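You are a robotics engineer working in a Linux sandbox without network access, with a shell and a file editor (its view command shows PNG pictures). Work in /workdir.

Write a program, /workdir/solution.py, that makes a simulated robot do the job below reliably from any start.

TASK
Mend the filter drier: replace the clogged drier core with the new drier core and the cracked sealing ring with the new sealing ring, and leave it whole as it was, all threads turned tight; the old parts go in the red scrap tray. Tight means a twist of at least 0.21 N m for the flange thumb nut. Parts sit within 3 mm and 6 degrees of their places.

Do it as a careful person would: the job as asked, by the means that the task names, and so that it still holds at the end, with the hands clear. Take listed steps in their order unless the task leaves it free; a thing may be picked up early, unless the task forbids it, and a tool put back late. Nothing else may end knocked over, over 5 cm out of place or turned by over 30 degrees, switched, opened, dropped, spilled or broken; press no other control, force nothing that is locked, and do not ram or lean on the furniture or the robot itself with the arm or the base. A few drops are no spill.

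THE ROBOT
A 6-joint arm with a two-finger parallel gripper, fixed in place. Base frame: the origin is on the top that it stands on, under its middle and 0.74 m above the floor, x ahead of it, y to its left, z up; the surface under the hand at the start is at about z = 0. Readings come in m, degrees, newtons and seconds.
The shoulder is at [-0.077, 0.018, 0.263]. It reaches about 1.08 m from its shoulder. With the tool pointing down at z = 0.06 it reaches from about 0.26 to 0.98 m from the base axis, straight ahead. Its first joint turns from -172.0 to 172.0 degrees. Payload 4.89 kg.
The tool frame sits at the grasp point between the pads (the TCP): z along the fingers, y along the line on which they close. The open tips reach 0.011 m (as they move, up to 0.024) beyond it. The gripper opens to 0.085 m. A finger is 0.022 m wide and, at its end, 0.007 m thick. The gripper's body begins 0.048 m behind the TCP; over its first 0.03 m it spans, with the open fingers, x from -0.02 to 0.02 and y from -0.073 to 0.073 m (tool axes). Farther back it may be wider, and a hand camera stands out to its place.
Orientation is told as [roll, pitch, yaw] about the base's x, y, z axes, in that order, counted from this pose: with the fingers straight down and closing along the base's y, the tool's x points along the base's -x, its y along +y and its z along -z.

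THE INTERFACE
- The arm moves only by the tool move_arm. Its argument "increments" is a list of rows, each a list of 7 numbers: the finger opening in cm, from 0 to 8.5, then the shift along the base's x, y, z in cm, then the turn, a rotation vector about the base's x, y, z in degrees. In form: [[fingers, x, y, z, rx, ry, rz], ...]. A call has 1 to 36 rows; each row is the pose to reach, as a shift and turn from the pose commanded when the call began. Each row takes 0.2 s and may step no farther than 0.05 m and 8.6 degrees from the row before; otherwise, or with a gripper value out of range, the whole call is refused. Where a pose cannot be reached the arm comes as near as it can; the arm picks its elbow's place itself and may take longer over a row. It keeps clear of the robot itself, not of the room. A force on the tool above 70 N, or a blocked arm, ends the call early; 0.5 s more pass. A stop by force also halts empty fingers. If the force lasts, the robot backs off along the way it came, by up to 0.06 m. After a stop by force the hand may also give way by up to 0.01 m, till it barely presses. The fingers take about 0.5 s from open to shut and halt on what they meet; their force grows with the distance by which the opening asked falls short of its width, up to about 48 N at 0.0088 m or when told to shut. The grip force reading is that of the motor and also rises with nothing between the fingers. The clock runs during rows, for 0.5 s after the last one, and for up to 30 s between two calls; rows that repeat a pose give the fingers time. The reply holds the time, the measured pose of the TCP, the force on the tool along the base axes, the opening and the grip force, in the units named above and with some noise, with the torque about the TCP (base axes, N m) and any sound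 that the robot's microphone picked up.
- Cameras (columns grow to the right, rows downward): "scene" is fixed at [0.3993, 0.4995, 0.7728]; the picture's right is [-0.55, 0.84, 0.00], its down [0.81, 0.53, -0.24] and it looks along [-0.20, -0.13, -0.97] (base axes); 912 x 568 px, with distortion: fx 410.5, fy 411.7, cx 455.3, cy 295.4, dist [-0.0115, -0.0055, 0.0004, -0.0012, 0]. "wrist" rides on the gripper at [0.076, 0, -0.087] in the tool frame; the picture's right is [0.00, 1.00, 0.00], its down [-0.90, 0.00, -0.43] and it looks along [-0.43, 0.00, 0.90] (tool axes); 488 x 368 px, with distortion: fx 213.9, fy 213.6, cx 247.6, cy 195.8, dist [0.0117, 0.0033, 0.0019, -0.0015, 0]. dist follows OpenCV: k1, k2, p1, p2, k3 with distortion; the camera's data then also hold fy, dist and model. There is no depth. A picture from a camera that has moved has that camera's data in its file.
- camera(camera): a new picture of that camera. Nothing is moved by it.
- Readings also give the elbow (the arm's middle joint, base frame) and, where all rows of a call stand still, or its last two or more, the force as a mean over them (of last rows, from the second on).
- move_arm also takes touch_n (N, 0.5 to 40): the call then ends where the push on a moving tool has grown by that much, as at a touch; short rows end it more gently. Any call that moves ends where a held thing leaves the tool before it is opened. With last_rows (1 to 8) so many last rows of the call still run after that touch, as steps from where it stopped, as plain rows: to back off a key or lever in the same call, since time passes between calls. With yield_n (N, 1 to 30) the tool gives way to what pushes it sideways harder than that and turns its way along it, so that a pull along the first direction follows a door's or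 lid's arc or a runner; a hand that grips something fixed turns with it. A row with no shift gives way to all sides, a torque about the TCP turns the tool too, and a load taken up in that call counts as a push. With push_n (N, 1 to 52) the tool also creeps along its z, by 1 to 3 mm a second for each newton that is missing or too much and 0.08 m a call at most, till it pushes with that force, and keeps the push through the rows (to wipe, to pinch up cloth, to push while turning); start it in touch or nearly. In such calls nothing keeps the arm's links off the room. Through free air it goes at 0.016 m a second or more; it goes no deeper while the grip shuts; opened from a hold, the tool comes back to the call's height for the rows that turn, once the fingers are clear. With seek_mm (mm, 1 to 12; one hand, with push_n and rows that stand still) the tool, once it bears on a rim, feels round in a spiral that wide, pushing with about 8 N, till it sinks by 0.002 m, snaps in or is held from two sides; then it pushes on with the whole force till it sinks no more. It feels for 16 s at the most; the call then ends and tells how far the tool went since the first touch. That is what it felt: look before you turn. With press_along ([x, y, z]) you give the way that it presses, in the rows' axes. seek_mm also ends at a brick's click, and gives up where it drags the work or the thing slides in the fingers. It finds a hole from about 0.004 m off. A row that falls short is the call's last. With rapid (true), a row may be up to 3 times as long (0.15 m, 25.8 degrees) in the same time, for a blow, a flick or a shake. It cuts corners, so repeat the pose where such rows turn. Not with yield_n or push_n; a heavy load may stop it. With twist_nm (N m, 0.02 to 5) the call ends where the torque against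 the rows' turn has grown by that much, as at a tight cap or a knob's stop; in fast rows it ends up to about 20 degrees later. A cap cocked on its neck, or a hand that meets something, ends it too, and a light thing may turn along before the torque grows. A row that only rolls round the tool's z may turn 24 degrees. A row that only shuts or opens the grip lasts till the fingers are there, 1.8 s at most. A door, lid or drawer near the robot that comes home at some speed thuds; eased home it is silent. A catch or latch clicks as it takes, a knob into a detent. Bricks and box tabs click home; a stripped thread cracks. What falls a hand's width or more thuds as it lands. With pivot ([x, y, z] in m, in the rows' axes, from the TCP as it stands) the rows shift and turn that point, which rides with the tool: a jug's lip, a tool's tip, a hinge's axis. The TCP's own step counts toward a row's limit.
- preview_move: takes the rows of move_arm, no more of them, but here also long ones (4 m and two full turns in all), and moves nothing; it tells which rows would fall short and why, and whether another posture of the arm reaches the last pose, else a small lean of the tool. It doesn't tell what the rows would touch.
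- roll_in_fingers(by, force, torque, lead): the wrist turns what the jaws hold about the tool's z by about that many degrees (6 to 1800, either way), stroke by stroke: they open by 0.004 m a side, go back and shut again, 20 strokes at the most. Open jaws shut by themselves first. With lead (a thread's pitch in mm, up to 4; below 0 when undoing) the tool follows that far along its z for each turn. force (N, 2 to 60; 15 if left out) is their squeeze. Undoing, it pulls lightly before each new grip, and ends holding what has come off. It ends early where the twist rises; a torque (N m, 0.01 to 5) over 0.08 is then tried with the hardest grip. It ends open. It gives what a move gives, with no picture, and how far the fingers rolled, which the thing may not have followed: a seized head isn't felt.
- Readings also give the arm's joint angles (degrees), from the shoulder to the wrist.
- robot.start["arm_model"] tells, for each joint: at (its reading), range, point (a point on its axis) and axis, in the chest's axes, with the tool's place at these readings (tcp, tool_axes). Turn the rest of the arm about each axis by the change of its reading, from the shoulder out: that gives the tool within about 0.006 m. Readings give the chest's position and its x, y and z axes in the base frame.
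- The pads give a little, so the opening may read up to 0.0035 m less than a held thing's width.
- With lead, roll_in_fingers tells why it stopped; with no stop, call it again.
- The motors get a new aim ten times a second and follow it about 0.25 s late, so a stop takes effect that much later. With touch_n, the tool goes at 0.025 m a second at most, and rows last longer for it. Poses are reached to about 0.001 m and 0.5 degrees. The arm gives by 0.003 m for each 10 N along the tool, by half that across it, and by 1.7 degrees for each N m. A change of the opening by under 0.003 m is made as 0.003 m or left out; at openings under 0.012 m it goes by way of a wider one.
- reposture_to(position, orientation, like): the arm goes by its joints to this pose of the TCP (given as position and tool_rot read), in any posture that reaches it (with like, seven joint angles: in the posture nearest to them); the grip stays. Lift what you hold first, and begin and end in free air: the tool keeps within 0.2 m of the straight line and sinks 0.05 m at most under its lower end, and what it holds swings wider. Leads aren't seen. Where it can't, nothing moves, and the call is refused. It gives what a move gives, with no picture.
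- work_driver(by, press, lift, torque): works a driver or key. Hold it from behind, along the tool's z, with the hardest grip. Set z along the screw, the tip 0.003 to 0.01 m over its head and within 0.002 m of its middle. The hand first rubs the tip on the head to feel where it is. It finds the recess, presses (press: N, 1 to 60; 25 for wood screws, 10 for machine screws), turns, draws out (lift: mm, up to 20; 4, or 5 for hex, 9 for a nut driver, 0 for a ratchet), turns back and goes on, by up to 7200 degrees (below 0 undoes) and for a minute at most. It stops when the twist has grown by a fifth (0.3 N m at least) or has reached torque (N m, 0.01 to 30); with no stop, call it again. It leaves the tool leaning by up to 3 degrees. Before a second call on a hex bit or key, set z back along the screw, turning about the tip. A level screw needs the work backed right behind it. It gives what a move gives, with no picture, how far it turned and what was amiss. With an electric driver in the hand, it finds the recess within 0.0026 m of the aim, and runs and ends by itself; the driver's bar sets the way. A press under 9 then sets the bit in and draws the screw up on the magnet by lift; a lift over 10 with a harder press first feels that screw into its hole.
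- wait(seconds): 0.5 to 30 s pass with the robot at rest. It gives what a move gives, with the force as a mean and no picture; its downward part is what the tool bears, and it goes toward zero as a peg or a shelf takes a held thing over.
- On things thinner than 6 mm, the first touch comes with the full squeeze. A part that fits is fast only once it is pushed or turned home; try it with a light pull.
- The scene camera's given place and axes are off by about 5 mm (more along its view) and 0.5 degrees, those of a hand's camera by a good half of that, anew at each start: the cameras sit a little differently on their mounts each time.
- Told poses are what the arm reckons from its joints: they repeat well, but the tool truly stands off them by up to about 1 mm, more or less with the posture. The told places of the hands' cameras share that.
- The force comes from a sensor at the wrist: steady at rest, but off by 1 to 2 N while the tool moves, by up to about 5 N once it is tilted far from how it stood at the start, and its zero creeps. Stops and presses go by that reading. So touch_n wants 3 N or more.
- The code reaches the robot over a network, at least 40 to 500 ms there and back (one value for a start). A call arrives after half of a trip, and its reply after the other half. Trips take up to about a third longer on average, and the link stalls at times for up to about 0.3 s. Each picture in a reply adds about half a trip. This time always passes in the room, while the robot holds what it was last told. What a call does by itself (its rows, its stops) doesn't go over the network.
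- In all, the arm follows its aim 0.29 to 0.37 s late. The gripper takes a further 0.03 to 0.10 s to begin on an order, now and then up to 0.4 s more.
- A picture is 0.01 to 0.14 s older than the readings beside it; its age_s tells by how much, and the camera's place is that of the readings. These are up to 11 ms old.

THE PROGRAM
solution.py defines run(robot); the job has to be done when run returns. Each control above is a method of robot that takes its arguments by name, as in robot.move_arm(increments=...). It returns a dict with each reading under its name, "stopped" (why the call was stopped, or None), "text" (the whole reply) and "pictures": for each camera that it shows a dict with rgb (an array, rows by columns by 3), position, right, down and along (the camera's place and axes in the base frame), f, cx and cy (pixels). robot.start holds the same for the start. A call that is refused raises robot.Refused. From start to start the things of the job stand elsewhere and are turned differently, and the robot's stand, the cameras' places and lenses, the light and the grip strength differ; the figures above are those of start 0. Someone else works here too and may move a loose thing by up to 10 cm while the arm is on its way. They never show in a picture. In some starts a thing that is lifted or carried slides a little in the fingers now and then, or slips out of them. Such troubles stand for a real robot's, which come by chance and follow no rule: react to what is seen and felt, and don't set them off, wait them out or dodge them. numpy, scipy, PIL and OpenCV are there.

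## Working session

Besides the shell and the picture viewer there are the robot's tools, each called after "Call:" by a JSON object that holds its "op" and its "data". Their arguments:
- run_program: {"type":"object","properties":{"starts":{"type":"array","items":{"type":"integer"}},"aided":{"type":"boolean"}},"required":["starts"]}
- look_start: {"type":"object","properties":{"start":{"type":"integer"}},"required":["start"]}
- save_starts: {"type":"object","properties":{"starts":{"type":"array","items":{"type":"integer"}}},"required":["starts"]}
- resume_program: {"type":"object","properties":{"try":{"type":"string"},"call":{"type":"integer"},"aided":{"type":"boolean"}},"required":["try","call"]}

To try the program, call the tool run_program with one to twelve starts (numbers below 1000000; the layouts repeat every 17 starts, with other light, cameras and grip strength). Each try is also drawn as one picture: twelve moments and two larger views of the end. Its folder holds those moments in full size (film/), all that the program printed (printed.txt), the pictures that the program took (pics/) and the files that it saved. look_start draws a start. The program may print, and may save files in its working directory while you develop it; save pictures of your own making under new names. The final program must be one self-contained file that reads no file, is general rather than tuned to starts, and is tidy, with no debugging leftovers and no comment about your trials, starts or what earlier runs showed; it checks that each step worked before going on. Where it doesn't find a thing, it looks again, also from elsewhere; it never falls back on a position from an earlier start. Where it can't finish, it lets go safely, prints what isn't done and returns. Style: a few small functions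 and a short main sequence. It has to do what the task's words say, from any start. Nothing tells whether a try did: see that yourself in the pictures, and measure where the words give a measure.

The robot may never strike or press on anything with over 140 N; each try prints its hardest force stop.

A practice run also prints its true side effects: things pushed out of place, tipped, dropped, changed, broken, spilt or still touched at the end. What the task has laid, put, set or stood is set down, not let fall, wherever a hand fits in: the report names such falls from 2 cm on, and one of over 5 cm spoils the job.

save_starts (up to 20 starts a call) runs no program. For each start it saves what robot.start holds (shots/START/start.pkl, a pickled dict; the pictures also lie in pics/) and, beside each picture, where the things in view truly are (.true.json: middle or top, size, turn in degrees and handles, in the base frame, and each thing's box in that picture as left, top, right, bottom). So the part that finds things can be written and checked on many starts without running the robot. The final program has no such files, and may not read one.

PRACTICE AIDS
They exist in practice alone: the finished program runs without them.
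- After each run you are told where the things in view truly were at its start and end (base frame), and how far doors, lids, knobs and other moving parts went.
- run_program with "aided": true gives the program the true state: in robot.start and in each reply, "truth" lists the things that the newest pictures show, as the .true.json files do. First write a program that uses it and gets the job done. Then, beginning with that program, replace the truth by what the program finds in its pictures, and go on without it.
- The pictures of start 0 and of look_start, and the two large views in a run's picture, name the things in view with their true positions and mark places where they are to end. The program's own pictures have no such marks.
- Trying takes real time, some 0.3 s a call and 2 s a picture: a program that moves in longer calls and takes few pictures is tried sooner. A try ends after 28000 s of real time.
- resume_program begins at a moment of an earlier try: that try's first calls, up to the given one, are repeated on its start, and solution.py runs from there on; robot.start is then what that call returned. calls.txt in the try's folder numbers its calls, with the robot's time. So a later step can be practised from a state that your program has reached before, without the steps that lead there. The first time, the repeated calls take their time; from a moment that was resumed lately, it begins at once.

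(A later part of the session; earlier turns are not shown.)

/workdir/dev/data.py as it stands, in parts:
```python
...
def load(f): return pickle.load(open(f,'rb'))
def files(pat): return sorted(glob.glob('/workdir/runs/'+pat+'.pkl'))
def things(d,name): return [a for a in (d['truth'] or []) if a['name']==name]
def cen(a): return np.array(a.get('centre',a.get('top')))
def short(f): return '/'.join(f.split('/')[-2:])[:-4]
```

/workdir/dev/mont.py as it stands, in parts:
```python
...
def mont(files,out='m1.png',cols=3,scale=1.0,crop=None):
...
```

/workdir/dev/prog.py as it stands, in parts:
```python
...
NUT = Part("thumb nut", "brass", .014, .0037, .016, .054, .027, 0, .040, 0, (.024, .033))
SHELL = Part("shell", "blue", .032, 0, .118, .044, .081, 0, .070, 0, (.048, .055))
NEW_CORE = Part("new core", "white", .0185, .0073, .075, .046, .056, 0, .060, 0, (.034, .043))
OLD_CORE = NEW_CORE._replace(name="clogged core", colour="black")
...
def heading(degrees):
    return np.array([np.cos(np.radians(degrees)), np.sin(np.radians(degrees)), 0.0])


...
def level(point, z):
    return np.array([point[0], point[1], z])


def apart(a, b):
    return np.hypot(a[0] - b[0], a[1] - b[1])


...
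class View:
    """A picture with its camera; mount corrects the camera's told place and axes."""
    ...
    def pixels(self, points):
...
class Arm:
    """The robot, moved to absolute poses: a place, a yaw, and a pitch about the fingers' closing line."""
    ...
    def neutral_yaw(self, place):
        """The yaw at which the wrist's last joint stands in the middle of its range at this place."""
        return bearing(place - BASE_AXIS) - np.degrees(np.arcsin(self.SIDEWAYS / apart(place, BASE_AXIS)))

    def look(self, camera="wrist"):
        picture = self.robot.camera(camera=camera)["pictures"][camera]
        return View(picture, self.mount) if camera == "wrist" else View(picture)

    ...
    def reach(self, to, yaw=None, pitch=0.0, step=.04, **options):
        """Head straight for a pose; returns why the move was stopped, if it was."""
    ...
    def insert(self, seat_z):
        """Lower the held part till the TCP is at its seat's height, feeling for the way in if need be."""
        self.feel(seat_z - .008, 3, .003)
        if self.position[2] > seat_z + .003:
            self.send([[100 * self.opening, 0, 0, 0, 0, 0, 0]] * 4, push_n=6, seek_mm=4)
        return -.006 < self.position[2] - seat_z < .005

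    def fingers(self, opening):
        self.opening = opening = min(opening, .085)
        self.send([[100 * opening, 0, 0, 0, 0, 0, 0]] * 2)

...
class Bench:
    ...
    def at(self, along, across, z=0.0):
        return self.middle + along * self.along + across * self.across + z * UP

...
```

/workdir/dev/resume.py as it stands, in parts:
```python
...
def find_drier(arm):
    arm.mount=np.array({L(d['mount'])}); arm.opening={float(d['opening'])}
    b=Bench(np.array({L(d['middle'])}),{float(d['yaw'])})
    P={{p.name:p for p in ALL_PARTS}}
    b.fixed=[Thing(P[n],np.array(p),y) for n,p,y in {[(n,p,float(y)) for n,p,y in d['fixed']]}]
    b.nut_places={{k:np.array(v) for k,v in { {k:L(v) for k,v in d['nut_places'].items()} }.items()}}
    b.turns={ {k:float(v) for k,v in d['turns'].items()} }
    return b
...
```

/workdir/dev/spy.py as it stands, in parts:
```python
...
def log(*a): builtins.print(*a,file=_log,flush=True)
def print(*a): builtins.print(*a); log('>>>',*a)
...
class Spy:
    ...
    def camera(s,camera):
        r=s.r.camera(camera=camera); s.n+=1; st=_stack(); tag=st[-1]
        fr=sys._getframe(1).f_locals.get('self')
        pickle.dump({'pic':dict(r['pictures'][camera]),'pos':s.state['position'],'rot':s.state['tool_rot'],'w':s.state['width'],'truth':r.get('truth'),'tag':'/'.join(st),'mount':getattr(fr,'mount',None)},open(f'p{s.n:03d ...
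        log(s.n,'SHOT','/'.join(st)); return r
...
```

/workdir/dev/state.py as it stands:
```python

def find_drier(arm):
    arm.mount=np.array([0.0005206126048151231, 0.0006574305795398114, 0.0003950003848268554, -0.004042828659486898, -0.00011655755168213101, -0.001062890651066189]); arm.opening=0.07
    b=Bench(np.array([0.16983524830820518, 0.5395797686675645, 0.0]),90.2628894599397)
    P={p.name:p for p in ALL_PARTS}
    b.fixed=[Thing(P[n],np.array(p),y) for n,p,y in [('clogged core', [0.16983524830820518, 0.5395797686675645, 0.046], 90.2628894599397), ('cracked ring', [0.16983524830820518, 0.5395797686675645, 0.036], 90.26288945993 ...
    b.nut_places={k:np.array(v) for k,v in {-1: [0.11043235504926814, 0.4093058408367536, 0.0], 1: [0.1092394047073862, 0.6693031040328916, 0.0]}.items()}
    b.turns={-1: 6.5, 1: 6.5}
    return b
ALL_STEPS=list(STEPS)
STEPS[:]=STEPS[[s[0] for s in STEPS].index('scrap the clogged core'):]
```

```bash
cd /workdir && cat src/d_job.py
```

```text
# ---------------------------------------------------------------- finding

def measure_drier(arm, guess):
    """Look the guess over from above; if it is the drier, measure it and the hand camera on its nuts."""
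    arm.swing(guess)
    for back in (.08, .03, .12):
        yaw = arm.neutral_yaw(guess) + 90
        arm.move(level(guess + back * heading(yaw), HIGH), yaw)
        view = arm.look()
        flange = spot_flange(view, guess)
        if flange:
            break
        guess = min(spot_driers(view), key=lambda place: apart(place, guess), default=guess)
    else:
        return None
    rough = Bench(flange[0], nearest_turn(flange[1], arm.neutral_yaw(guess), 180))
    pictures = []
    for across, turn in ((.04, 90), (-.04, 90), (-.04, -90), (.04, -90)):
        arm.move(rough.at(0, across, .2), rough.yaw + turn)
        pictures.append(arm.look().picture)
    fit = calibrate(pictures, rough.middle, rough.yaw)
    if fit is None:
        return None
    middle, yaw, arm.mount = fit
    return Bench(middle, yaw)


def find_drier(arm):
    for direction in (None, 0, 45, 90, -45, -90):
        if direction is not None:
            lookout = level(.55 * heading(direction), HIGH)
            arm.swing(lookout)
            arm.move(lookout, arm.neutral_yaw(lookout))
        for camera in ("scene", "wrist"):
            for guess in spot_driers(arm.look(camera))[:1]:
                bench = measure_drier(arm, guess)
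                if bench:
                    return bench
    raise Trouble("the drier is not to be seen")


def spot_things(view, bench, part):
    """The parts of one kind that stand on the table or have come to rest on their seats."""
    if part is SHELL:
        places = spot_shell(view, bench.middle, .45, bench.on_table)
        if Plan(view, bench.at(0, 0, .15), .01, .002).colour("blue").mean() > .3:
            places = places or [bench.seat(SHELL)]
    else:
        places = [place for place in spot_parts(view, part, bench.middle, .45) if bench.on_table(place)]
        for side in (-1, 1) if part is NUT else (0,):
            places += spot_parts(view, part, bench.seat(part, side), .016, part.seat)
    return [Thing(part, place, bench.yaw) for place in places]


def spot_fallen(view, bench, part):
    """The part of this kind that lies on its side on the table, if one is seen."""
    pose = part in OUTLINES and spot_lying(view, part, bench.middle, .45, bench.on_table)
    return [Thing(part, *pose)] if pose else []


def survey(arm, bench):
    """Find the tray and the loose parts afresh, from further places while some are missing."""
    turn = 90 if arm.yaw > bench.yaw else -90
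    missing, tray, seen, views = ALL_PARTS - Counter(thing.part for thing in bench.fixed), None, [], []
    for along, across, turn in ((0, -turn / 3000, turn), (0, turn / 3000, -turn),
                                (-.16, 0, -turn), (.16, 0, -turn), (0, -.15, 90)):
        travel(arm, bench, bench.at(along, across, .33), bench.yaw + turn)
        views.append(arm.look())
        tray = tray or spot_tray(views[-1], bench.middle, .4)
        for part in +missing:
            things = spot_things(views[-1], bench, part)
            if len(views) > 2:
                things += [thing for view in views for thing in spot_fallen(view, bench, part)]
            for thing in things:
                known = [other.place for other in bench.fixed + seen if other.part is part]
                if missing[part] and all(apart(thing.place, place) > .025 for place in known):
                    seen.append(thing)
                    missing[part] -= 1
        if tray and not +missing:
            break
    bench.tray, bench.loose = tray, seen
    if not tray:
        raise Trouble("the scrap tray is not to be seen")


# ---------------------------------------------------------------- picking up and putting down

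def loose_one(bench, part):
    for thing in bench.loose:
        if thing.part is part:
            return thing
    raise Trouble(f"the {part.name} is not to be seen")


def look_closer(arm, bench, thing, liked_yaw):
    """Hover over a loose thing and measure it; False if it does not stand there."""
    for _ in range(3):
        place, yaw, _ = bench.best_grasp(arm, thing, liked_yaw)
        before = thing.place
        if thing.part is SHELL:
            travel(arm, bench, level(place + arm.CAMERA_BEHIND * heading(yaw), .2), yaw)
            poses = shell_poses(arm.look(), before)
        else:
            travel(arm, bench, level(place, before[2] + thing.part.height + .075), yaw)
            poses = [(found, thing.yaw) for found in spot_parts(arm.look(), thing.part, before, .05, before[2])]
        if not poses:
            return False
        thing.place, thing.yaw = min(poses, key=lambda pose: apart(pose[0], before))
        if apart(thing.place, before) < .008:
            break
    return True


def still_there(view, thing, yaw):
    mark, radii = thing.place + thing.part.height * UP, (thing.part.radius, thing.part.bore)
    if thing.part is SHELL:
        mark, radii = thing.place - STUD_SPAN * heading(yaw) + .006 * UP, FLANGE_EYE
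    seen, fit = circle(view, mark, radii, .006)
    return fit > .14 and apart(seen, mark) < .0025


def quarter_turn(arm, part, place):
    """Grip a lying part with the hand leaning forward, lean back to stand it up, and let go."""
    yaw, hold = arm.neutral_yaw(place), part.grip - PAD

    def tcp(z, pitch):
        return level(place, z) + PAD * leaning(yaw, pitch)

    arm.move(tcp(part.radius + .06, 0), yaw)
    arm.move(tcp(part.radius + .06, 50), yaw, 50)
    arm.feel(tcp(part.radius, 50)[2], pitch=50)
    if not arm.grip(part):
        raise Retry(f"the {part.name} was not gripped")
    for pitch in (50, 0, -35):
        arm.move(tcp(np.hypot(hold, part.radius) + .008, pitch), yaw, pitch)
    arm.feel(tcp(hold - .004, -35)[2], 3, .003, -35)
    arm.release(part.opening + .008)
    arm.move(arm.position + (part.height - hold + .03) * UP, yaw, -35)
    arm.move(arm.position, yaw)


def turn_upright(arm, bench, part, turned, quarters):
    """Lay the held part out where there is room, and turn it over by so many quarters."""
    place = bench.turning_place(arm)
    travel(arm, bench, level(place, arm.load.grip + .018), arm.neutral_yaw(place) + np.clip(turned, -168, 168))
    set_down(arm)
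    for quarter in range(quarters):
        quarter_turn(arm, part, place + .008 * quarter * heading(arm.neutral_yaw(place)))
    raise Retry(f"the {part.name} had to be stood up")


def stand_up(arm, bench, thing):
    """Look straight down on a thing that does not stand where it was seen; if it lies there, stand it up."""
    part, lying = thing.part, on_its_side(thing.part)
    for _ in range(2):
        travel(arm, bench, level(thing.place + arm.CAMERA_BEHIND * heading(arm.yaw), .07 + part.height), arm.yaw)
        pose = spot_lying(arm.look(), part, thing.place, .05, bench.on_table)
        if not pose:
            raise Retry(f"the {part.name} is not where it was")
        thing.place, thing.yaw = pose
    bench.forget(thing)
    neutral, shape, place = arm.neutral_yaw(thing.place), hand_shape(lying.opening), thing.place + lying.grip * UP
    grasps = [(neutral + np.clip(nearest_turn(thing.yaw + turned - neutral, 0), -168, 168), turned) for turned in (0, 180)]
    yaw, turned = max(grasps, key=lambda grasp: min(bench.room(shape, place, grasp[0], bench.obstacles()), .01))
    arm.fingers(lying.opening)
    travel(arm, bench, level(place, lying.height + .04), yaw)
    if arm.feel(place[2]) or not arm.grip(lying):
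        raise Retry(f"the {lying.name} was not gripped")
    turn_upright(arm, bench, part, turned, 1)


def nut_is_upside_down(arm):
    """Pinch the nut's top: the narrow hub gives it away."""
    arm.feel(.0365)
    arm.fingers(0)
    narrow = .012 < arm.state["width"] < .022
    arm.fingers(NUT.opening)
    return narrow


def pick_up(arm, bench, thing, liked_yaw):
    """Measure a loose thing from close by and grip it; one that has fallen over is stood up first."""
    part = thing.part
    arm.fingers(part.opening)
    if not look_closer(arm, bench, thing, liked_yaw):
        if part not in OUTLINES:
            raise Retry(f"the {part.name} is not where it was")
        stand_up(arm, bench, thing)
    place, yaw, side = bench.best_grasp(arm, thing, liked_yaw)
    above = level(place, thing.place[2] + part.height + .04)
    travel(arm, bench, above, yaw)
    arm.settle(above, yaw)
    if not still_there(arm.look(), thing, yaw):
        raise Retry(f"the {part.name} has moved")
    upside_down = part is NUT and nut_is_upside_down(arm)
    if arm.feel(place[2]) or not arm.grip(part, side):
        raise Retry(f"the {part.name} was not gripped")
    bench.forget(thing)
    if upside_down:
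        turn_upright(arm, bench, part, 0, 2)


def grip_on_drier(arm, bench, thing, part, z, yaw):
    """Come down round a thing on the drier and grip it as that part, with the TCP at this height."""
    arm.fingers(part.opening)
    above = level(thing.place, max(part.seat + part.height + .025, z + .02))
    travel(arm, bench, above, yaw)
    arm.settle(above, yaw)
    if arm.feel(z) or not arm.grip(part):
        raise Retry(f"the {part.name} was not gripped")
    bench.forget(thing)


def take(arm, bench, part):
    """Grip a core or the shell, be it on the drier or on the table."""
    thing = bench.on_seat(part)
    if thing:
        grip_on_drier(arm, bench, thing, part, part.seat + part.grip, bench.yaw)
    else:
        pick_up(arm, bench, loose_one(bench, part), bench.yaw)


def draw_off(arm, z, force):
    """Lift the held part off its seat, but do not force it."""
    part = arm.load
    if arm.feel(z, force):
        arm.release(part.opening)
        raise Trouble(f"the {part.name} does not come off")


def set_down(arm, floor=0.0):
    """Lower the held part till it stands on the floor below, let go and rise."""
    part = arm.load
    arm.move(level(arm.position, min(arm.position[2], floor + part.grip + .018)))
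    arm.feel(floor + part.grip - .004 - .008 * (part.height > .01), 3, .003)
    arm.release(part.opening)
    arm.move(level(arm.position, floor + part.height + .05))


def park(arm, bench):
    """Stand the held part on a free place of the table."""
    part = arm.load
    place = bench.free_place(part, arm.position)
    yaw = bench.best_grasp(arm, Thing(part, place, bench.yaw), arm.yaw)[1]
    travel(arm, bench, level(place - arm.side * heading(yaw + 90), part.grip + .018), yaw)
    set_down(arm)
    bench.loose.append(Thing(part, place, yaw))
    return place


def let_go(arm, bench):
    """Leave the hand empty and clear, without dropping what it still holds."""
    if arm.load and arm.gripping:
        arm.load = arm.load._replace(width=(0, .085))
        try:
            park(arm, bench)
        except Slip:
            pass
    arm.release(max(arm.opening, arm.state["width"] + .008 * arm.gripping))
    arm.rise(.2)
    arm.fingers(.06)


def scrap(arm, bench, part, along):
    """Set the held part down in the tray, so far along it from its middle."""
    for _ in range(3):
        middle, yaw = bench.tray
        place = middle + along * heading(nearest_turn(yaw, bench.yaw, 180))
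        travel(arm, bench, level(place - arm.side * heading(arm.yaw + 90), TRAY_RIM + part.grip + .03), arm.yaw)
        bench.tray = spot_tray(arm.look(), middle, .12) or bench.tray
        if apart(bench.tray[0], middle) < .015:
            break
    set_down(arm, TRAY_FLOOR)
    bench.fixed.append(Thing(part, level(place, TRAY_FLOOR), bench.yaw))


def seen_home(arm, bench, part):
    """Look whether a ring or a core sits right in its seat."""
    arm.move(bench.at(0, 0, part.seat + part.height + .066), bench.yaw)
    arm.fingers(.065)
    places = spot_parts(arm.look(), part, bench.middle, .02, part.seat)
    return bool(places) and apart(places[0], bench.middle) < .0025


# ---------------------------------------------------------------- the steps

def take_nut_off(arm, bench, side):
    stud, nut = bench.seat(NUT, side), bench.on_seat(NUT, side)
    low, high = bench.stroke_range(arm, side)
    arm.fingers(STROKE_OPENING)
    travel(arm, bench, level(stud, .12), low)
    arm.settle(level(stud, .1), low)
    while bench.turns[side] < THREAD_TURNS + 3:
        place = level(stud, NUT_GRIP + .004 * min(bench.turns[side] / 5, 1))
        if arm.position[2] > place[2] + .005 and arm.feel(place[2]):
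            raise Retry("the fingers did not get round the nut")
        arm.settle(place, low)
        if bench.turns[side] > THREAD_TURNS + .2:
            if not arm.grip(NUT):
                raise Retry("the nut was not gripped")
            bench.forget(nut)
            arm.move(arm.position, (low + high) / 2)
            if not arm.feel(STUD_TOP + NUT.grip + .006, 6, .002):
                arm.move(level(bench.at(side * .1, 0), arm.position[2]))
                bench.nut_places[side] = park(arm, bench)
                return
            bench.fixed.append(nut)
            arm.release(STROKE_OPENING)
            arm.move(place, low)
        if arm.strokes(high - low, 4):
            raise Retry("a stroke on the nut was blocked")
        bench.turns[side] += 4 * min(high - low, 45) / 360
    raise Trouble("the nut does not come off")


def take_shell_off(arm, bench):
    take(arm, bench, SHELL)
    draw_off(arm, STUD_TOP + SHELL.grip + .004, 25)
    arm.move(level(arm.position, OLD_CORE.seat + OLD_CORE.height + SHELL.grip + .012), step=.02)
    park(arm, bench)


def scrap_core(arm, bench):
    take(arm, bench, OLD_CORE)
    if arm.position[2] > OLD_CORE.seat + OLD_CORE.grip / 2:
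        draw_off(arm, STUD_TOP + OLD_CORE.grip + .012, 38)
    scrap(arm, bench, OLD_CORE, .035)


def scrap_ring(arm, bench):
    ring = bench.on_seat(OLD_RING)
    if ring:
        grip_on_drier(arm, bench, ring, SQUASHED_RING, OLD_RING.seat + .021, bench.yaw)
        arm.move(level(arm.position, STUD_TOP + SQUASHED_RING.grip + .012), step=.005)
    else:
        pick_up(arm, bench, loose_one(bench, OLD_RING), bench.yaw)
    scrap(arm, bench, OLD_RING, -.035)


def fit_ring(arm, bench):
    ring = bench.on_seat(NEW_RING)
    if ring:
        for yaw in (bench.yaw + 90, bench.yaw):              # a pinch each way centres it, and it drops home
            arm.fingers(.08)
            travel(arm, bench, bench.at(0, 0, .09), yaw)
            arm.feel(NEW_RING.seat + .023)
            arm.fingers(2 * NEW_RING.radius)
            arm.fingers(.065)
        bench.forget(ring)
    else:
        pick_up(arm, bench, loose_one(bench, NEW_RING), bench.yaw)
        above = bench.at(0, -.96 * arm.side, STUD_TOP + NEW_RING.grip + .006)
        travel(arm, bench, above, bench.yaw)
        arm.settle(above, bench.yaw)
        arm.feel(.075, 3, .002)
        arm.release(.014)
        arm.move(level(arm.position, .11))
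    if not seen_home(arm, bench, NEW_RING):
        raise Retry("the new ring is not in its seat")
    bench.fixed.append(Thing(NEW_RING, bench.seat(NEW_RING), bench.yaw))


def fit_core(arm, bench):
    take(arm, bench, NEW_CORE)
    above = bench.at(0, 0, STUD_TOP + NEW_CORE.grip + .01)
    travel(arm, bench, above, bench.yaw)
    arm.settle(above, bench.yaw)
    top = arm.position + (NEW_CORE.height - NEW_CORE.grip) * UP
    if apart(circle(arm.look(), top, (NEW_CORE.radius, NEW_CORE.bore), .015)[0], top) > .0035:
        raise Slip("the new core has shifted in the fingers")
    if not arm.insert(NEW_CORE.seat + NEW_CORE.grip):
        raise Retry("the new core does not go onto its spigot")
    arm.release(NEW_CORE.opening)
    if not seen_home(arm, bench, NEW_CORE):
        raise Retry("the new core is not in its seat")
    bench.fixed.append(Thing(NEW_CORE, bench.seat(NEW_CORE), bench.yaw))


def fit_shell(arm, bench):
    take(arm, bench, SHELL)
    above = bench.at(0, 0, NEW_CORE.seat + NEW_CORE.height + SHELL.grip + .008)
    travel(arm, bench, above, bench.yaw)
    arm.settle(above, bench.yaw)
    arm.feel(STUD_TOP + SHELL.grip + .004)
    if not arm.insert(SHELL.seat + SHELL.grip):
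        raise Retry("the shell does not go onto its studs")
    arm.release(SHELL.opening)
    bench.fixed.append(Thing(SHELL, bench.seat(SHELL), bench.yaw))


def tighten(arm, stud, low, high):
    """Inch a seated nut on till the wrist feels the full twist; True if it is tight."""
    arm.fingers(STROKE_OPENING)
    arm.settle(level(stud, NUT_GRIP), arm.yaw if arm.yaw > low + 20 else min(arm.yaw + 45, high))
    zero, twist = arm.state["ft_torque"][2], 0.0
    arm.fingers(0)
    while twist < TIGHT and arm.yaw > low + 1:
        arm.send([[0, 0, 0, 0, 0, 0, -2.5]])
        twist = max(twist, arm.state["ft_torque"][2] - zero)
    arm.fingers(STROKE_OPENING)
    return twist > .8 * TIGHT


def fit_nut(arm, bench, side):
    stud, places = bench.seat(NUT, side), bench.nut_places
    low, high = bench.stroke_range(arm, side)
    nut = bench.on_seat(NUT, side)
    if nut:
        grip_on_drier(arm, bench, nut, NUT, NUT_GRIP + .004, high)
    else:
        nuts = [thing for thing in bench.loose if thing.part is NUT] or [loose_one(bench, NUT)]
        pick_up(arm, bench, min(nuts, key=lambda n: apart(n.place, places[side]) - apart(n.place, places[-side])), high)
        travel(arm, bench, bench.at(side * .1, 0, STUD_TOP + NUT.grip + .006), high)
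    arm.settle(level(stud, STUD_TOP + NUT.grip + .006), high)
    if not arm.insert(NUT_GRIP + .004):
        raise Retry("the nut does not go onto its stud")
    arm.load = None
    arm.strokes(low - high, 1)
    for turns in np.arange(0, THREAD_TURNS + 3, 4 * min(high - low, 45) / 360):
        arm.settle(level(stud, NUT_GRIP + .004 * max(1 - turns / 4, 0)), high)
        if arm.strokes(low - high, 4, twist_nm=.15) and tighten(arm, stud, low, high):
            break
    else:
        raise Trouble("the nut does not get tight")
    if turns < THREAD_TURNS - 2:
        raise Trouble("the nut binds before it is down")
    bench.fixed.append(Thing(NUT, stud, bench.yaw))


STEPS = [
    ("take the near nut off", partial(take_nut_off, side=-1), lambda bench: not bench.on_seat(NUT, -1)),
    ("take the far nut off", partial(take_nut_off, side=1), lambda bench: not bench.on_seat(NUT, 1)),
    ("take the shell off", take_shell_off, lambda bench: not bench.on_seat(SHELL)),
    ("scrap the clogged core", scrap_core, lambda bench: bench.scrapped(OLD_CORE)),
    ("scrap the cracked ring", scrap_ring, lambda bench: bench.scrapped(OLD_RING)),
    ("fit the new ring", fit_ring, lambda bench: bench.fitted(NEW_RING)),
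    ("fit the new core", fit_core, lambda bench: bench.fitted(NEW_CORE)),
    ("fit the shell", fit_shell, lambda bench: bench.fitted(SHELL)),
    ("tighten the far nut", partial(fit_nut, side=1), lambda bench: bench.fitted(NUT, 1)),
    ("tighten the near nut", partial(fit_nut, side=-1), lambda bench: bench.fitted(NUT, -1)),
]


def carry_out(arm, bench, action, is_done):
    """Do one step and look the bench over; after a mishap the step is taken up again."""
    for _ in range(TRIES):
        try:
            action(arm, bench)
        except Retry as mishap:
            print(f"Trying again: {mishap}.")
            let_go(arm, bench)
        survey(arm, bench)
        if is_done(bench):
            return
    raise Trouble("it went wrong at every try")


def run(robot):
    arm, bench, steps = Arm(robot), None, list(STEPS)
    try:
        bench = find_drier(arm)
        survey(arm, bench)
        while steps:
            carry_out(arm, bench, *steps[0][1:])
            steps.pop(0)
        print("Done: the drier is mended and the old parts are in the scrap tray.")
    except (Trouble, robot.Refused) as trouble:
        print(f"Not done ({trouble}): " + ", ".join(step[0] for step in steps) + ".")
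    if bench:
        try:
            let_go(arm, bench)
        except (Trouble, robot.Refused) as trouble:
            print(f"Not clear of the work: {trouble}.")
```

```bash
cd /workdir && cat dev/spy.py dev/p2.py dev/build.sh dev/data.py dev/crop.py dev/pm.py dev/lg.sh; ls; ls runs 2>/dev/null | tail -30
```

```text
# ======== development harness
import builtins, pickle, sys, traceback
_log=open('log.txt','w')
def log(*a): builtins.print(*a,file=_log,flush=True)
def print(*a): builtins.print(*a); log('>>>',*a)
def _stack():
    f=sys._getframe(2); n=[]
    while f:
        c=f.f_code.co_name
        if c=='run': break
        if c not in('send','reach','carry_out','_run','look','<listcomp>','<genexpr>','<lambda>'): n.append(c)
        f=f.f_back
    return n[::-1]
class Spy:
    def __init__(s,robot): s.r=robot; s.start=robot.start; s.Refused=robot.Refused; s.n=0; s.k=0; s.state=robot.start
    def move_arm(s,**kw):
        r=s.state=s.r.move_arm(**kw); s.n+=1; p=np.array(r['position'])
        ex=[l[:90] for l in r['text'].split('\n') if l.split(':')[0] not in ('clock','position','tool_rot','contact_force','ft_torque','width','gripper_force','joint angles','elbow','chest position','chest axes',"joints allow a turn about the tool's z of",'mean force','stops so far')]
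        R=Rotation.from_euler('xyz',r['tool_rot'],True).inv()
        t=[(a['name'].split()[-1],np.round(R.apply(np.array(a['centre'])-p)*1000).astype(int).tolist(),a['tilt']) for a in r.get('truth',[]) if 'centre' in a and np.linalg.norm((np.array(a['centre'])-p)*[1,1,.6])<.036]
        log(s.n,'/'.join(_stack()),'t%.0f'%r['clock'],np.round(p*1000,1).tolist(),'%.0f'%r['tool_rot'][2],'F',np.round(r.get('mean force',r['contact_force'])).astype(int).tolist(),'Tz',r['ft_torque'][2],'w%.1f f%.0f'%(r['width']*1000,r['gripper_force']),t or '',ex or '')
        return r
    def wait(s,**kw):
        r=s.state=s.r.wait(**kw); s.n+=1; log(s.n,'wait'); return r
    def camera(s,camera):
        r=s.r.camera(camera=camera); s.n+=1; st=_stack(); tag=st[-1]
        fr=sys._getframe(1).f_locals.get('self')
        pickle.dump({'pic':dict(r['pictures'][camera]),'pos':s.state['position'],'rot':s.state['tool_rot'],'w':s.state['width'],'truth':r.get('truth'),'tag':'/'.join(st),'mount':getattr(fr,'mount',None)},open(f'p{s.n:03d}_{tag}.pkl','wb'))
        log(s.n,'SHOT','/'.join(st)); return r
_survey=survey
def survey(arm,bench,*a,**k):
    _survey(arm,bench,*a,**k)
    log('   seen',[(t.part.name,np.round(t.place*1000).astype(int).tolist(),getattr(t,'tilt','')) for t in bench.loose],'tray',np.round(bench.tray[0]*1000),bench.tray[1],'missing',[p.name for p in ALL_PARTS-Counter(t.part for t in bench.fixed+bench.loose)])
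_find=find_drier
def find_drier(arm):
    b=_find(arm); log('   drier',b.middle,b.yaw,arm.mount); return b
_carry=carry_out
def carry_out(arm,bench,step,*d):
    T=lambda L:[(t.part.name,t.place.tolist(),t.yaw) for t in L]
    name=[x[0] for x in STEPS if x[1] is step][0]
    pickle.dump(dict(n=arm.robot.n,mount=arm.mount,opening=arm.opening,middle=bench.middle,yaw=bench.yaw,fixed=T(bench.fixed),nut_places=bench.nut_places,turns=bench.turns,step=name),open('state_%03d.pk'%arm.robot.n,'wb'))
    log('=== step',name,'call',arm.robot.n); return _carry(arm,bench,step,*d)
_run=run
def run(robot):
    try: _run(Spy(robot))
    except Exception: print('CRASH',traceback.format_exc())
def truth(arm,name,near=None):
    arm.robot.r.camera(camera='scene') if 0 else None
    c=[a for a in arm.robot.state.get('truth',[]) if a['name']==name]
    return min(c,key=lambda a:apart(a['centre'],arm.position if near is None else near)) if c else None
def topple(arm,bench,part,rng):
    obs=bench.obstacles()
    for k in range(4000):
        p=bench.at(rng.uniform(-.15,.25),rng.uniform(-.24,.14)); yaw=arm.neutral_yaw(p)+rng.uniform(-160,160)
        c=p-(.04 if part is not NUT else 0)*heading(yaw)*-1
        if .42<apart(p,BASE_AXIS)<.72 and (np.linalg.norm(obs[:,:2]-c[:2],axis=1)-obs[:,2]).min()>{NUT:.05,SHELL:.11}.get(part,.075)-k*1e-5: break
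    travel(arm,bench,level(p,part.grip+.03),yaw)
    arm.move(level(p,part.grip+.03),yaw,42)
    arm.feel(.02,3,.004,42)
    arm.release(.085); arm.move(arm.position+.1*UP,yaw,42); arm.move(level(arm.position,.2),yaw)
    bench.loose.append(Thing(on_its_side(part),c,yaw))
def sabotage(arm,bench):
    rng=np.random.default_rng(int(abs(arm.mount[0])*1e7))
    nuts=[t for t in bench.loose if t.part is NUT]
    for n,t in enumerate(nuts):
        pick_up(arm,bench,t,arm.yaw)
        place=bench.turning_place(arm); travel(arm,bench,level(place,.045),arm.neutral_yaw(place)); set_down(arm)
        for q in range(n+1): quarter_turn(arm,NUT,place+.004*q*heading(arm.neutral_yaw(place)))
        a=truth(arm,'flange thumb nut',place); log('  made',a)
        L=on_its_side(NUT) if n==0 else NUT
        arm.move(level(a['centre'],.06),arm.yaw); arm.feel(L.grip); arm.grip(L)
        p=bench.free_place(NUT,bench.at(rng.uniform(-.2,.2),rng.uniform(-.2,.15)))
        travel(arm,bench,level(p,.05),arm.neutral_yaw(p)+rng.uniform(-160,160)); set_down(arm); bench.loose.append(Thing(NUT,p,0))
    for part in (SHELL,NEW_CORE,OLD_CORE):
        take(arm,bench,part)
        if part is OLD_CORE: draw_off(arm,.134,38)
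        topple(arm,bench,part,rng)
STEPS.insert([s[0] for s in STEPS].index('scrap the clogged core'),('sabotage',sabotage,lambda b:True))
#!/bin/bash
cd /workdir; cat src/a_head.py src/b_see.py src/c_arm.py src/d_job.py > dev/prog.py
if [ "$1" = final ]; then cp dev/prog.py solution.py; else cat dev/prog.py dev/spy.py $@ > solution.py; fi
python3 -c "import ast;ast.parse(open('/workdir/solution.py').read())"; python3 -m pyflakes dev/prog.py 2>/dev/null; wc -l dev/prog.py
import pickle,glob,numpy as np,re
def load(f): return pickle.load(open(f,'rb'))
def files(pat): return sorted(glob.glob('/workdir/runs/'+pat+'.pkl'))
def things(d,name): return [a for a in (d['truth'] or []) if a['name']==name]
def cen(a): return np.array(a.get('centre',a.get('top')))
def short(f): return '/'.join(f.split('/')[-2:])[:-4]
import sys; sys.path.insert(0,'/workdir/dev')
from prog import *; from data import *; from mont import mont
def crops(fs,name,size=80,out='m1.png',cols=6,px=240,near=None):
    ims=[]
    for f in fs:
        d=load(f); v=View(d['pic'],d['mount'])
        c=things(d,name)
        if not c: continue
        a=min(c,key=lambda a:apart(cen(a),d['pos'] if near is None else near)); x,y=v.pixels(cen(a))
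        im=cv2.resize(cv2.getRectSubPix(d['pic']['rgb'],(size,size),(float(x),float(y))),(px,px),interpolation=cv2.INTER_CUBIC)[:,:,::-1].copy()
        cv2.putText(im,f"{f.split('/')[-1][:4]} t{a['tilt']} y{a['yaw']:.0f}",(3,15),0,.5,(0,0,255),1); ims.append(im)
    mont(ims,out,cols,1)
if __name__=='__main__': crops(sys.argv[4:],sys.argv[1],int(sys.argv[2]),cols=int(sys.argv[3]))
import sys,pickle,cv2,glob,os
sys.path.insert(0,os.path.dirname(__file__))
from mont import mont
def load(f): return pickle.load(open(f,'rb'))
def pm(files,cols=6,scale=.65,out='m1.png'):
    ims=[]
    for f in files:
        im=load(f)['pic']['rgb'][:,:,::-1].copy()
        if im.shape[1]>500: im=cv2.resize(im,(488,304),interpolation=cv2.INTER_AREA)
        cv2.putText(im,f.split('/')[-2][:3]+' '+f.split('/')[-1][:-4],(5,20),0,.7,(0,0,255),2); ims.append(im)
    mont(ims,out,cols,scale)
if __name__=='__main__': pm(sys.argv[3:],int(sys.argv[1]),float(sys.argv[2]))
#!/bin/bash
# lg.sh run start pattern before after width
grep -E "$3" -B${4:-0} -A${5:-0} runs/$1*_start$2/log.txt | sed -e "s/stopped in row \([0-9]*\): the \([a-z]* [a-z]*\)[^']*/STOP \1 \2/; s/, /,/g; s/\.0\([],]\)/\1/g; s/'//g" | cut -c1-${6:-190}
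dev
m1.png
m2.png
m3.png
pics
runs
shots
solution.py
src
src_v1
start0
024_start22
024_start32
024_start36
024_start37
024_start39
024_start40
024_start42
024_start43
025_start11
025_start12
025_start200
025_start201
025_start202
025_start203
025_start204
025_start22
025_start36
025_start37
025_start39
025_start42
026_start201
027_start12
028_start1
028_start11
028_start201
028_start203
028_start204
028_start32
028_start37
028_start40
```

```bash
cd /workdir && ls runs/028_start32 | head -120 | tr '\n' ' '; echo; python3 - <<'E'
import sys; sys.path.insert(0,'dev')
from data import *
import collections
n=collections.Counter()
for f in files('02[5-8]_*/p*'):
    d=load(f)
    for a in things(d,'flange thumb nut'):
        if a['tilt']>20: n[(f.split('/')[-2],d['tag'].split('/')[-1],round(a['tilt']/10)*10)]+=1
for k in sorted(n): print(k,n[k])
print(things(load(files('028_start32/p*')[5]),'flange thumb nut'))
E
```

```text
calls.txt film film.png log.txt p001_find_drier.pkl p005_measure_drier.pkl p007_measure_drier.pkl p009_measure_drier.pkl p012_measure_drier.pkl p014_measure_drier.pkl p016_survey.pkl p051_survey.pkl p086_survey.pkl p102_survey.pkl p105_survey.pkl p109_look_closer.pkl p111_pick_up.pkl p148_look_closer.pkl p150_pick_up.pkl p159_survey.pkl p162_survey.pkl p164_survey.pkl p173_scrap.pkl p180_survey.pkl p183_survey.pkl p185_survey.pkl p194_scrap.pkl p201_survey.pkl p204_survey.pkl p206_survey.pkl p210_look_closer.pkl p212_pick_up.pkl p224_seen_home.pkl p227_survey.pkl p230_survey.pkl p232_survey.pkl p235_look_closer.pkl p237_pick_up.pkl p243_fit_core.pkl p248_seen_home.pkl p251_survey.pkl p254_survey.pkl p256_survey.pkl p259_look_closer.pkl p261_look_closer.pkl p263_pick_up.pkl p274_survey.pkl p277_survey.pkl p279_survey.pkl p284_look_closer.pkl p286_pick_up.pkl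 p309_survey.pkl p312_survey.pkl p314_survey.pkl p319_look_closer.pkl p321_look_closer.pkl p323_stand_up.pkl p325_stand_up.pkl p352_survey.pkl p355_survey.pkl p357_survey.pkl p359_survey.pkl p361_survey.pkl p365_look_closer.pkl p367_pick_up.pkl p403_survey.pkl p407_look_closer.pkl p410_pick_up.pkl p444_survey.pkl pics printed.txt solution.py state_016.pk state_051.pk state_086.pk state_105.pk state_164.pk state_185.pk state_206.pk state_232.pk state_256.pk state_279.pk state_403.pk 
('027_start12', 'shots', 90) 4
('027_start12', 'shots', 180) 2
('028_start1', 'look_closer', 90) 1
('028_start1', 'pick_up', 90) 1
('028_start11', 'look_closer', 90) 5
('028_start11', 'look_closer', 180) 4
('028_start11', 'pick_up', 90) 3
('028_start11', 'pick_up', 180) 2
('028_start11', 'survey', 90) 3
('028_start11', 'survey', 180) 3
('028_start201', 'look_closer', 90) 1
('028_start201', 'pick_up', 90) 1
('028_start201', 'survey', 90) 2
('028_start204', 'look_closer', 90) 1
('028_start204', 'pick_up', 90) 1
('028_start32', 'fit_core', 90) 1
('028_start32', 'look_closer', 90) 8
('028_start32', 'pick_up', 90) 5
('028_start32', 'scrap', 90) 2
('028_start32', 'seen_home', 90) 2
('028_start32', 'stand_up', 90) 2
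('028_start32', 'survey', 90) 21
('028_start37', 'look_closer', 90) 14
('028_start37', 'look_closer', 180) 13
('028_start37', 'pick_up', 90) 3
('028_start37', 'pick_up', 180) 2
('028_start37', 'stand_up', 90) 10
('028_start37', 'stand_up', 180) 10
('028_start37', 'survey', 90) 33
('028_start37', 'survey', 180) 33
[{'name': 'flange thumb nut', 'centre': [0.462, 0.293, 0.058], 'size': [0.028, 0.028, 0.016], 'yaw': 45.0, 'tilt': 0, 'foot_top_z': [0.05, 0.066]}, {'name': 'flange thumb nut', 'centre': [0.542, 0.372, 0.058], 'size': [0.028, 0.028, 0.016], 'yaw': 45.0, 'tilt': 0, 'foot_top_z': [0.05, 0.066]}]
```

```bash
cd /workdir && cat > dev/nutcrops.py <<'E'
import sys; sys.path.insert(0,'/workdir/dev')
from prog import *; from data import *; from mont import mont
rows={0:[],90:[],180:[]}
for f in files('02[5-9]_*/p*look_closer')+files('02[5-9]_*/p*pick_up'):
    d=load(f); v=View(d['pic'],d['mount'])
    for a in things(d,'flange thumb nut'):
        if apart(cen(a),d['pos'])<.03 and cen(a)[2]<.03:
            x,y=v.pixels(cen(a)); size=64
            im=cv2.resize(cv2.getRectSubPix(d['pic']['rgb'],(size,size),(float(x),float(y))),(192,192),interpolation=cv2.INTER_CUBIC)[:,:,::-1].copy()
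            cv2.putText(im,f"{short(f)[4:18]} {d['pos'][2]*1000:.0f}",(3,15),0,.45,(0,0,255),1)
            rows[int(round(a['tilt']/90)*90)].append(im)
print({k:len(v) for k,v in rows.items()})
def pick(L,n): return [L[int(i)] for i in np.linspace(0,len(L)-1,min(n,len(L)))]
mont(pick(rows[0],8)+pick(rows[90],16)+pick(rows[180],8),'m1.png',8,1)
E
python3 dev/nutcrops.py
```

```text
{0: 47, 90: 4, 180: 0}
```

View /workdir/m1.png

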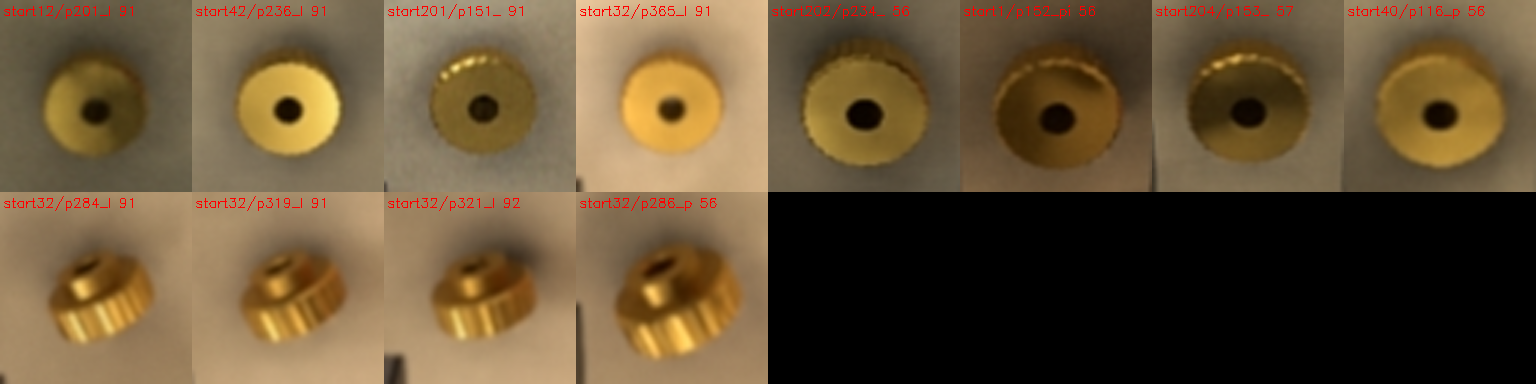

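```bash
cd /workdir && for s in 1 11 32 37; do echo "--- $s"; grep -E "=== step|>>>" runs/028_start$s/log.txt | cut -c1-150 | head -20; done; cat dev/resume.py; python3 - <<'E'
import sys; sys.path.insert(0,'dev')
from data import *
for s in (1,11,37):
    fs=files(f'028_start{s}/p*survey')
    d=load(fs[-1]); print(s,short(fs[-1]))
    for a in d['truth']: print('   ',a['name'],cen(a),a.get('tilt'),a.get('yaw'))
E
```

```text
--- 1
=== step take the near nut off call 16
=== step take the far nut off call 51
=== step take the shell off call 87
=== step sabotage call 106
=== step scrap the clogged core call 249
>>> Trying again: the clogged core is not where it was.
>>> Trying again: the clogged core is not where it was.
>>> Trying again: the clogged core is not where it was.
>>> Trying again: the clogged core is not where it was.
>>> Trying again: the clogged core is not where it was.
>>> Trying again: the clogged core is not where it was.
>>> Trying again: the clogged core is not where it was.
>>> Trying again: the clogged core is not where it was.
>>> Trying again: the clogged core is not where it was.
>>> Trying again: the clogged core is not where it was.
>>> Not done (it went wrong at every try): scrap the clogged core, scrap the cracked ring, fit the new ring, fit the new core, fit the shell, tighten 
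--- 11
=== step take the near nut off call 16
=== step take the far nut off call 55
=== step take the shell off call 95
=== step sabotage call 112
=== step scrap the clogged core call 252
>>> Not done (the hand did not get to [ 0.94  -0.278  0.145]): scrap the clogged core, scrap the cracked ring, fit the new ring, fit the new core, fit
--- 32
=== step take the near nut off call 16
=== step take the far nut off call 51
=== step take the shell off call 86
=== step sabotage call 105
>>> Trying again: the thumb nut was not gripped.
=== step scrap the clogged core call 164
=== step scrap the cracked ring call 185
=== step fit the new ring call 206
=== step fit the new core call 232
=== step fit the shell call 256
=== step tighten the far nut call 279
>>> Trying again: the nut does not go onto its stud.
>>> Trying again: the thumb nut had to be stood up.
=== step tighten the near nut call 403
>>> Done: the drier is mended and the old parts are in the scrap tray.
--- 37
=== step take the near nut off call 18
=== step take the far nut off call 52
=== step take the shell off call 93
=== step sabotage call 109
=== step scrap the clogged core call 250
>>> Trying again: the clogged core is not where it was.
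>>> Trying again: the clogged core is not where it was.
>>> Trying again: the clogged core is not where it was.
>>> Trying again: the clogged core is not where it was.
>>> Trying again: the clogged core is not where it was.
>>> Trying again: the clogged core is not where it was.
>>> Trying again: the clogged core is not where it was.
>>> Trying again: the clogged core is not where it was.
>>> Trying again: the clogged core is not where it was.
>>> Trying again: the clogged core is not where it was.
>>> Not done (it went wrong at every try): scrap the clogged core, scrap the cracked ring, fit the new ring, fit the new core, fit the shell, tighten 
"""resume.py RUN START CALL -> dev/state.py (restores bench at that step marker)"""
import sys,pickle,glob,numpy as np
run,start,call=sys.argv[1:4]
d=pickle.load(open(glob.glob(f'/workdir/runs/{run}*_start{start}/state_{int(call):03d}.pk')[0],'rb'))
L=lambda x: np.array(x).tolist()
open('/workdir/dev/state.py','w').write(f'''
def find_drier(arm):
    arm.mount=np.array({L(d['mount'])}); arm.opening={float(d['opening'])}
    b=Bench(np.array({L(d['middle'])}),{float(d['yaw'])})
    P={{p.name:p for p in ALL_PARTS}}
    b.fixed=[Thing(P[n],np.array(p),y) for n,p,y in {[(n,p,float(y)) for n,p,y in d['fixed']]}]
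    b.nut_places={{k:np.array(v) for k,v in { {k:L(v) for k,v in d['nut_places'].items()} }.items()}}
    b.turns={ {k:float(v) for k,v in d['turns'].items()} }
    return b
ALL_STEPS=list(STEPS)
STEPS[:]=STEPS[[s[0] for s in STEPS].index({d['step']!r}):]
''')
print(d['step'])
1 028_start1/p430_survey
11 028_start11/p252_survey
    new drier core [ 0.554 -0.091  0.019] 90 -151.0
    new sealing ring [ 0.517 -0.395  0.004] 0 1.0
    drier shell [ 0.456 -0.292  0.059] 0 -159.0
    flange thumb nut [ 0.446 -0.19   0.008] 180 -113.0
    flange thumb nut [ 0.614 -0.432  0.014] 90 -119.0
    clogged drier core [ 0.735 -0.144  0.019] 90 12.0
    cracked sealing ring [ 0.615 -0.219  0.04 ] 0 -45.0
    scrap [ 0.799 -0.403  0.004] None -45.0
    drier leaflet [0.872 0.038 0.243] 0 -45.0
37 028_start37/p419_survey
    new drier core [ 0.611 -0.057  0.019] 90 -86.0
    new sealing ring [ 0.391 -0.194  0.004] 0 -51.0
    drier shell [ 0.551 -0.432  0.029] 94 -149.0
    flange thumb nut [ 0.813 -0.235  0.008] 180 -99.0
    flange thumb nut [ 0.75  -0.269  0.014] 90 123.0
    clogged drier core [ 0.613 -0.371  0.019] 90 -175.0
    cracked sealing ring [ 0.615 -0.219  0.04 ] 0 -45.0
    scrap [ 0.799 -0.403  0.004] None -45.0
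    drier leaflet [0.876 0.043 0.243] 0 -44.0
```

```bash
cd /workdir && cat > dev/p3.py <<'E'
def shots_far(arm): arm.look()
def shots_near(arm): arm.look()
def shots_above(arm): arm.look()
def run(robot):
    robot=Spy(robot); arm=Arm(robot); bench=find_drier(arm)
    arm.fingers(.085)
    T={}
    for along,across,turn in ((0,.03,90),(0,-.03,-90),(-.16,0,-90),(.16,0,90),(0,-.15,90),(0,-.1,0)):
        arm.reach(bench.at(along,across,.33),bench.yaw+turn); shots_far(arm)
    r=robot.r.camera(camera='wrist'); items=[a for a in r['truth'] if (a.get('tilt') or 0)>20]
    log(items)
    P={'flange thumb nut':NUT,'new drier core':NEW_CORE,'clogged drier core':OLD_CORE,'drier shell':SHELL}
    for a in items:
        part=P[a['name']]; c=np.array(a['centre']); arm.fingers(part.opening)
        for turn in (-100,0,70,150) if part is NUT else (-60,70):
            yaw=arm.neutral_yaw(c)+turn
            arm.reach(level(arm.position,.26)); arm.reach(level(c,.26),yaw)
            if part is NUT:
                arm.reach(level(c,.091),yaw,touch_n=8) if 0 else arm.reach(level(c,.091),yaw); shots_near(arm)
            arm.reach(level(arm.position,.2)); arm.reach(level(c+.076*heading(yaw),.2),yaw)
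            arm.reach(level(arm.position,max(.1,.07+part.height))); shots_above(arm)
E
python3 dev/resume.py 028 37 250 && dev/build.sh dev/state.py dev/p3.py
```

```text
scrap the clogged core
1042 dev/prog.py
```

Call:
{"op": "resume_program", "data": {"try": "028_start37", "call": 250, "aided": true}}

```text
start 37: the program ran to its end; ended at 807 s after 123 calls; force stops 0; side effects: none; picture: runs/029_start37/film.png
truly, at the start (base frame, m): new drier core middle [0.524, 0.031, 0.038], turned 130.0 degrees; new sealing ring middle [0.391, -0.194, 0.004], turned -51.0 degrees; drier shell middle [0.615, -0.219, 0.103], turned -45.0 degrees; flange thumb nut middle [0.576, -0.18, 0.058], turned -45.0 degrees; flange thumb nut middle [0.655, -0.259, 0.058], turned -45.0 degrees; scrap top [0.799, -0.403, 0.004], turned -45.0 degrees
truly, at the end (base frame, m): new drier core middle [0.611, -0.057, 0.019], turned -86.0 degrees; new sealing ring middle [0.391, -0.194, 0.004], turned -51.0 degrees; drier shell middle [0.551, -0.432, 0.029], turned -149.0 degrees; flange thumb nut middle [0.813, -0.235, 0.008], turned -99.0 degrees; flange thumb nut middle [0.75, -0.269, 0.014], turned 123.0 degrees; clogged drier core middle [0.613, -0.371, 0.019], turned -175.0 degrees; cracked sealing ring middle [0.615, -0.219, 0.04], turned -45.0 degrees; scrap top [0.799, -0.403, 0.004], turned -45.0 degrees; red scrap tray middle [0.799, -0.403, 0.015], turned -45.0 degrees; drier leaflet middle [0.872, 0.038, 0.243], turned -45.0 degrees
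```

```bash
cd /workdir; ls runs/029_start37 | tr '\n' ' '; cat runs/029_start37/printed.txt; python3 dev/resume.py 028 1 249 && dev/build.sh dev/state.py dev/p3.py; python3 dev/pm.py 3 1 runs/029_start37/p*far.pkl
```

```text
calls.txt film film.png log.txt p003_shots_far.pkl p006_shots_far.pkl p008_shots_far.pkl p011_shots_far.pkl p013_shots_far.pkl p015_shots_far.pkl p022_shots_above.pkl p028_shots_above.pkl p035_shots_above.pkl p041_shots_above.pkl p046_shots_near.pkl p050_shots_above.pkl p054_shots_near.pkl p058_shots_above.pkl p062_shots_near.pkl p066_shots_above.pkl p070_shots_near.pkl p074_shots_above.pkl p080_shots_near.pkl p084_shots_above.pkl p088_shots_near.pkl p092_shots_above.pkl p096_shots_near.pkl p100_shots_above.pkl p104_shots_near.pkl p108_shots_above.pkl p116_shots_above.pkl p122_shots_above.pkl pics printed.txt solution.py scrap the clogged core
1042 dev/prog.py
```

View /workdir/m1.png

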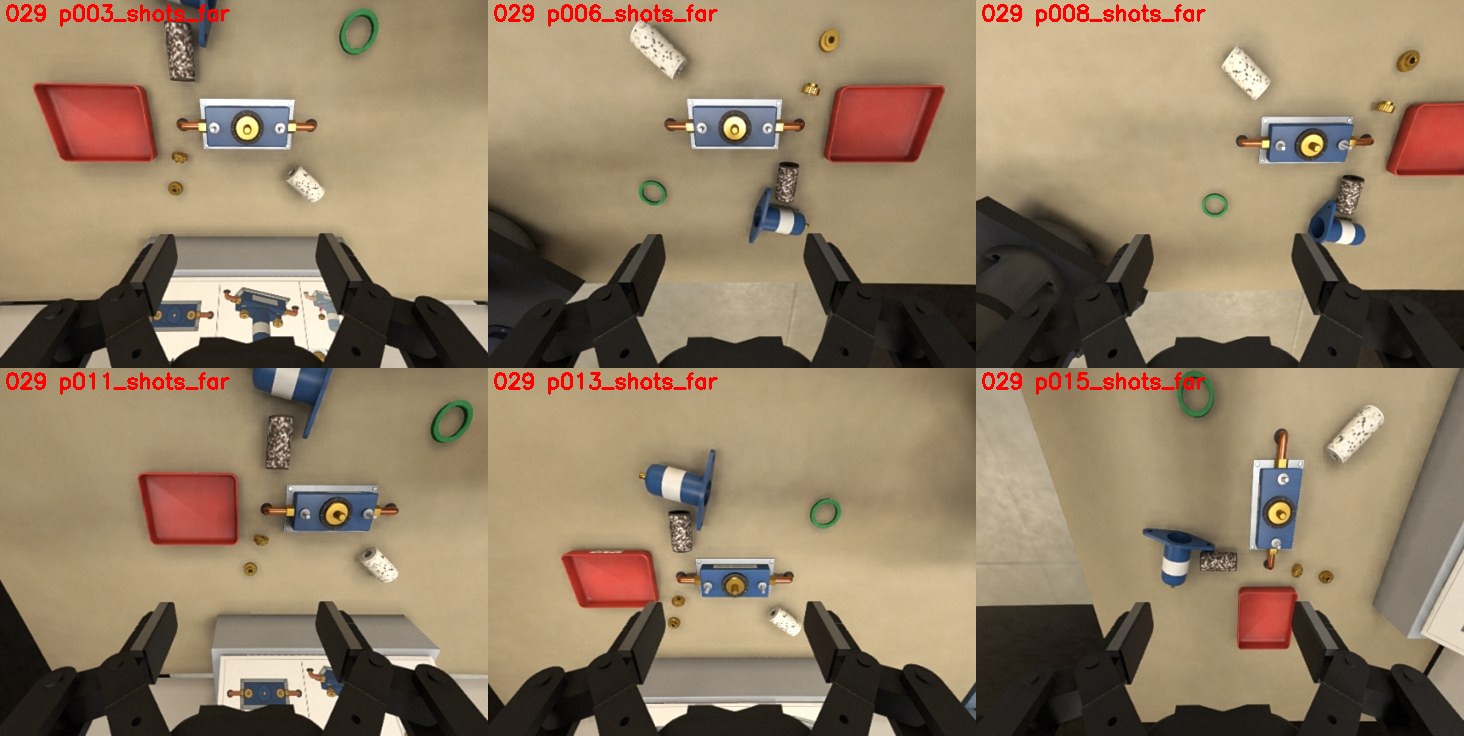

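Call:
{"op": "resume_program", "data": {"try": "028_start1", "call": 249, "aided": true}}

```text
start 1: the program ran to its end; ended at 708 s after 17 calls; force stops 0; side effects: none; picture: runs/030_start1/film.png
truly, at the start (base frame, m): new drier core middle [0.113, 0.394, 0.038], turned 25.0 degrees; new sealing ring middle [0.175, 0.665, 0.004], turned 100.0 degrees; drier shell middle [0.22, 0.54, 0.103], turned 90.0 degrees; flange thumb nut middle [0.22, 0.484, 0.058], turned 90.0 degrees; flange thumb nut middle [0.22, 0.596, 0.058], turned 90.0 degrees; scrap top [0.22, 0.8, 0.004], turned 90.0 degrees; drier leaflet middle [-0.144, 0.54, 0.243], turned 90.0 degrees
truly, at the end (base frame, m):
```

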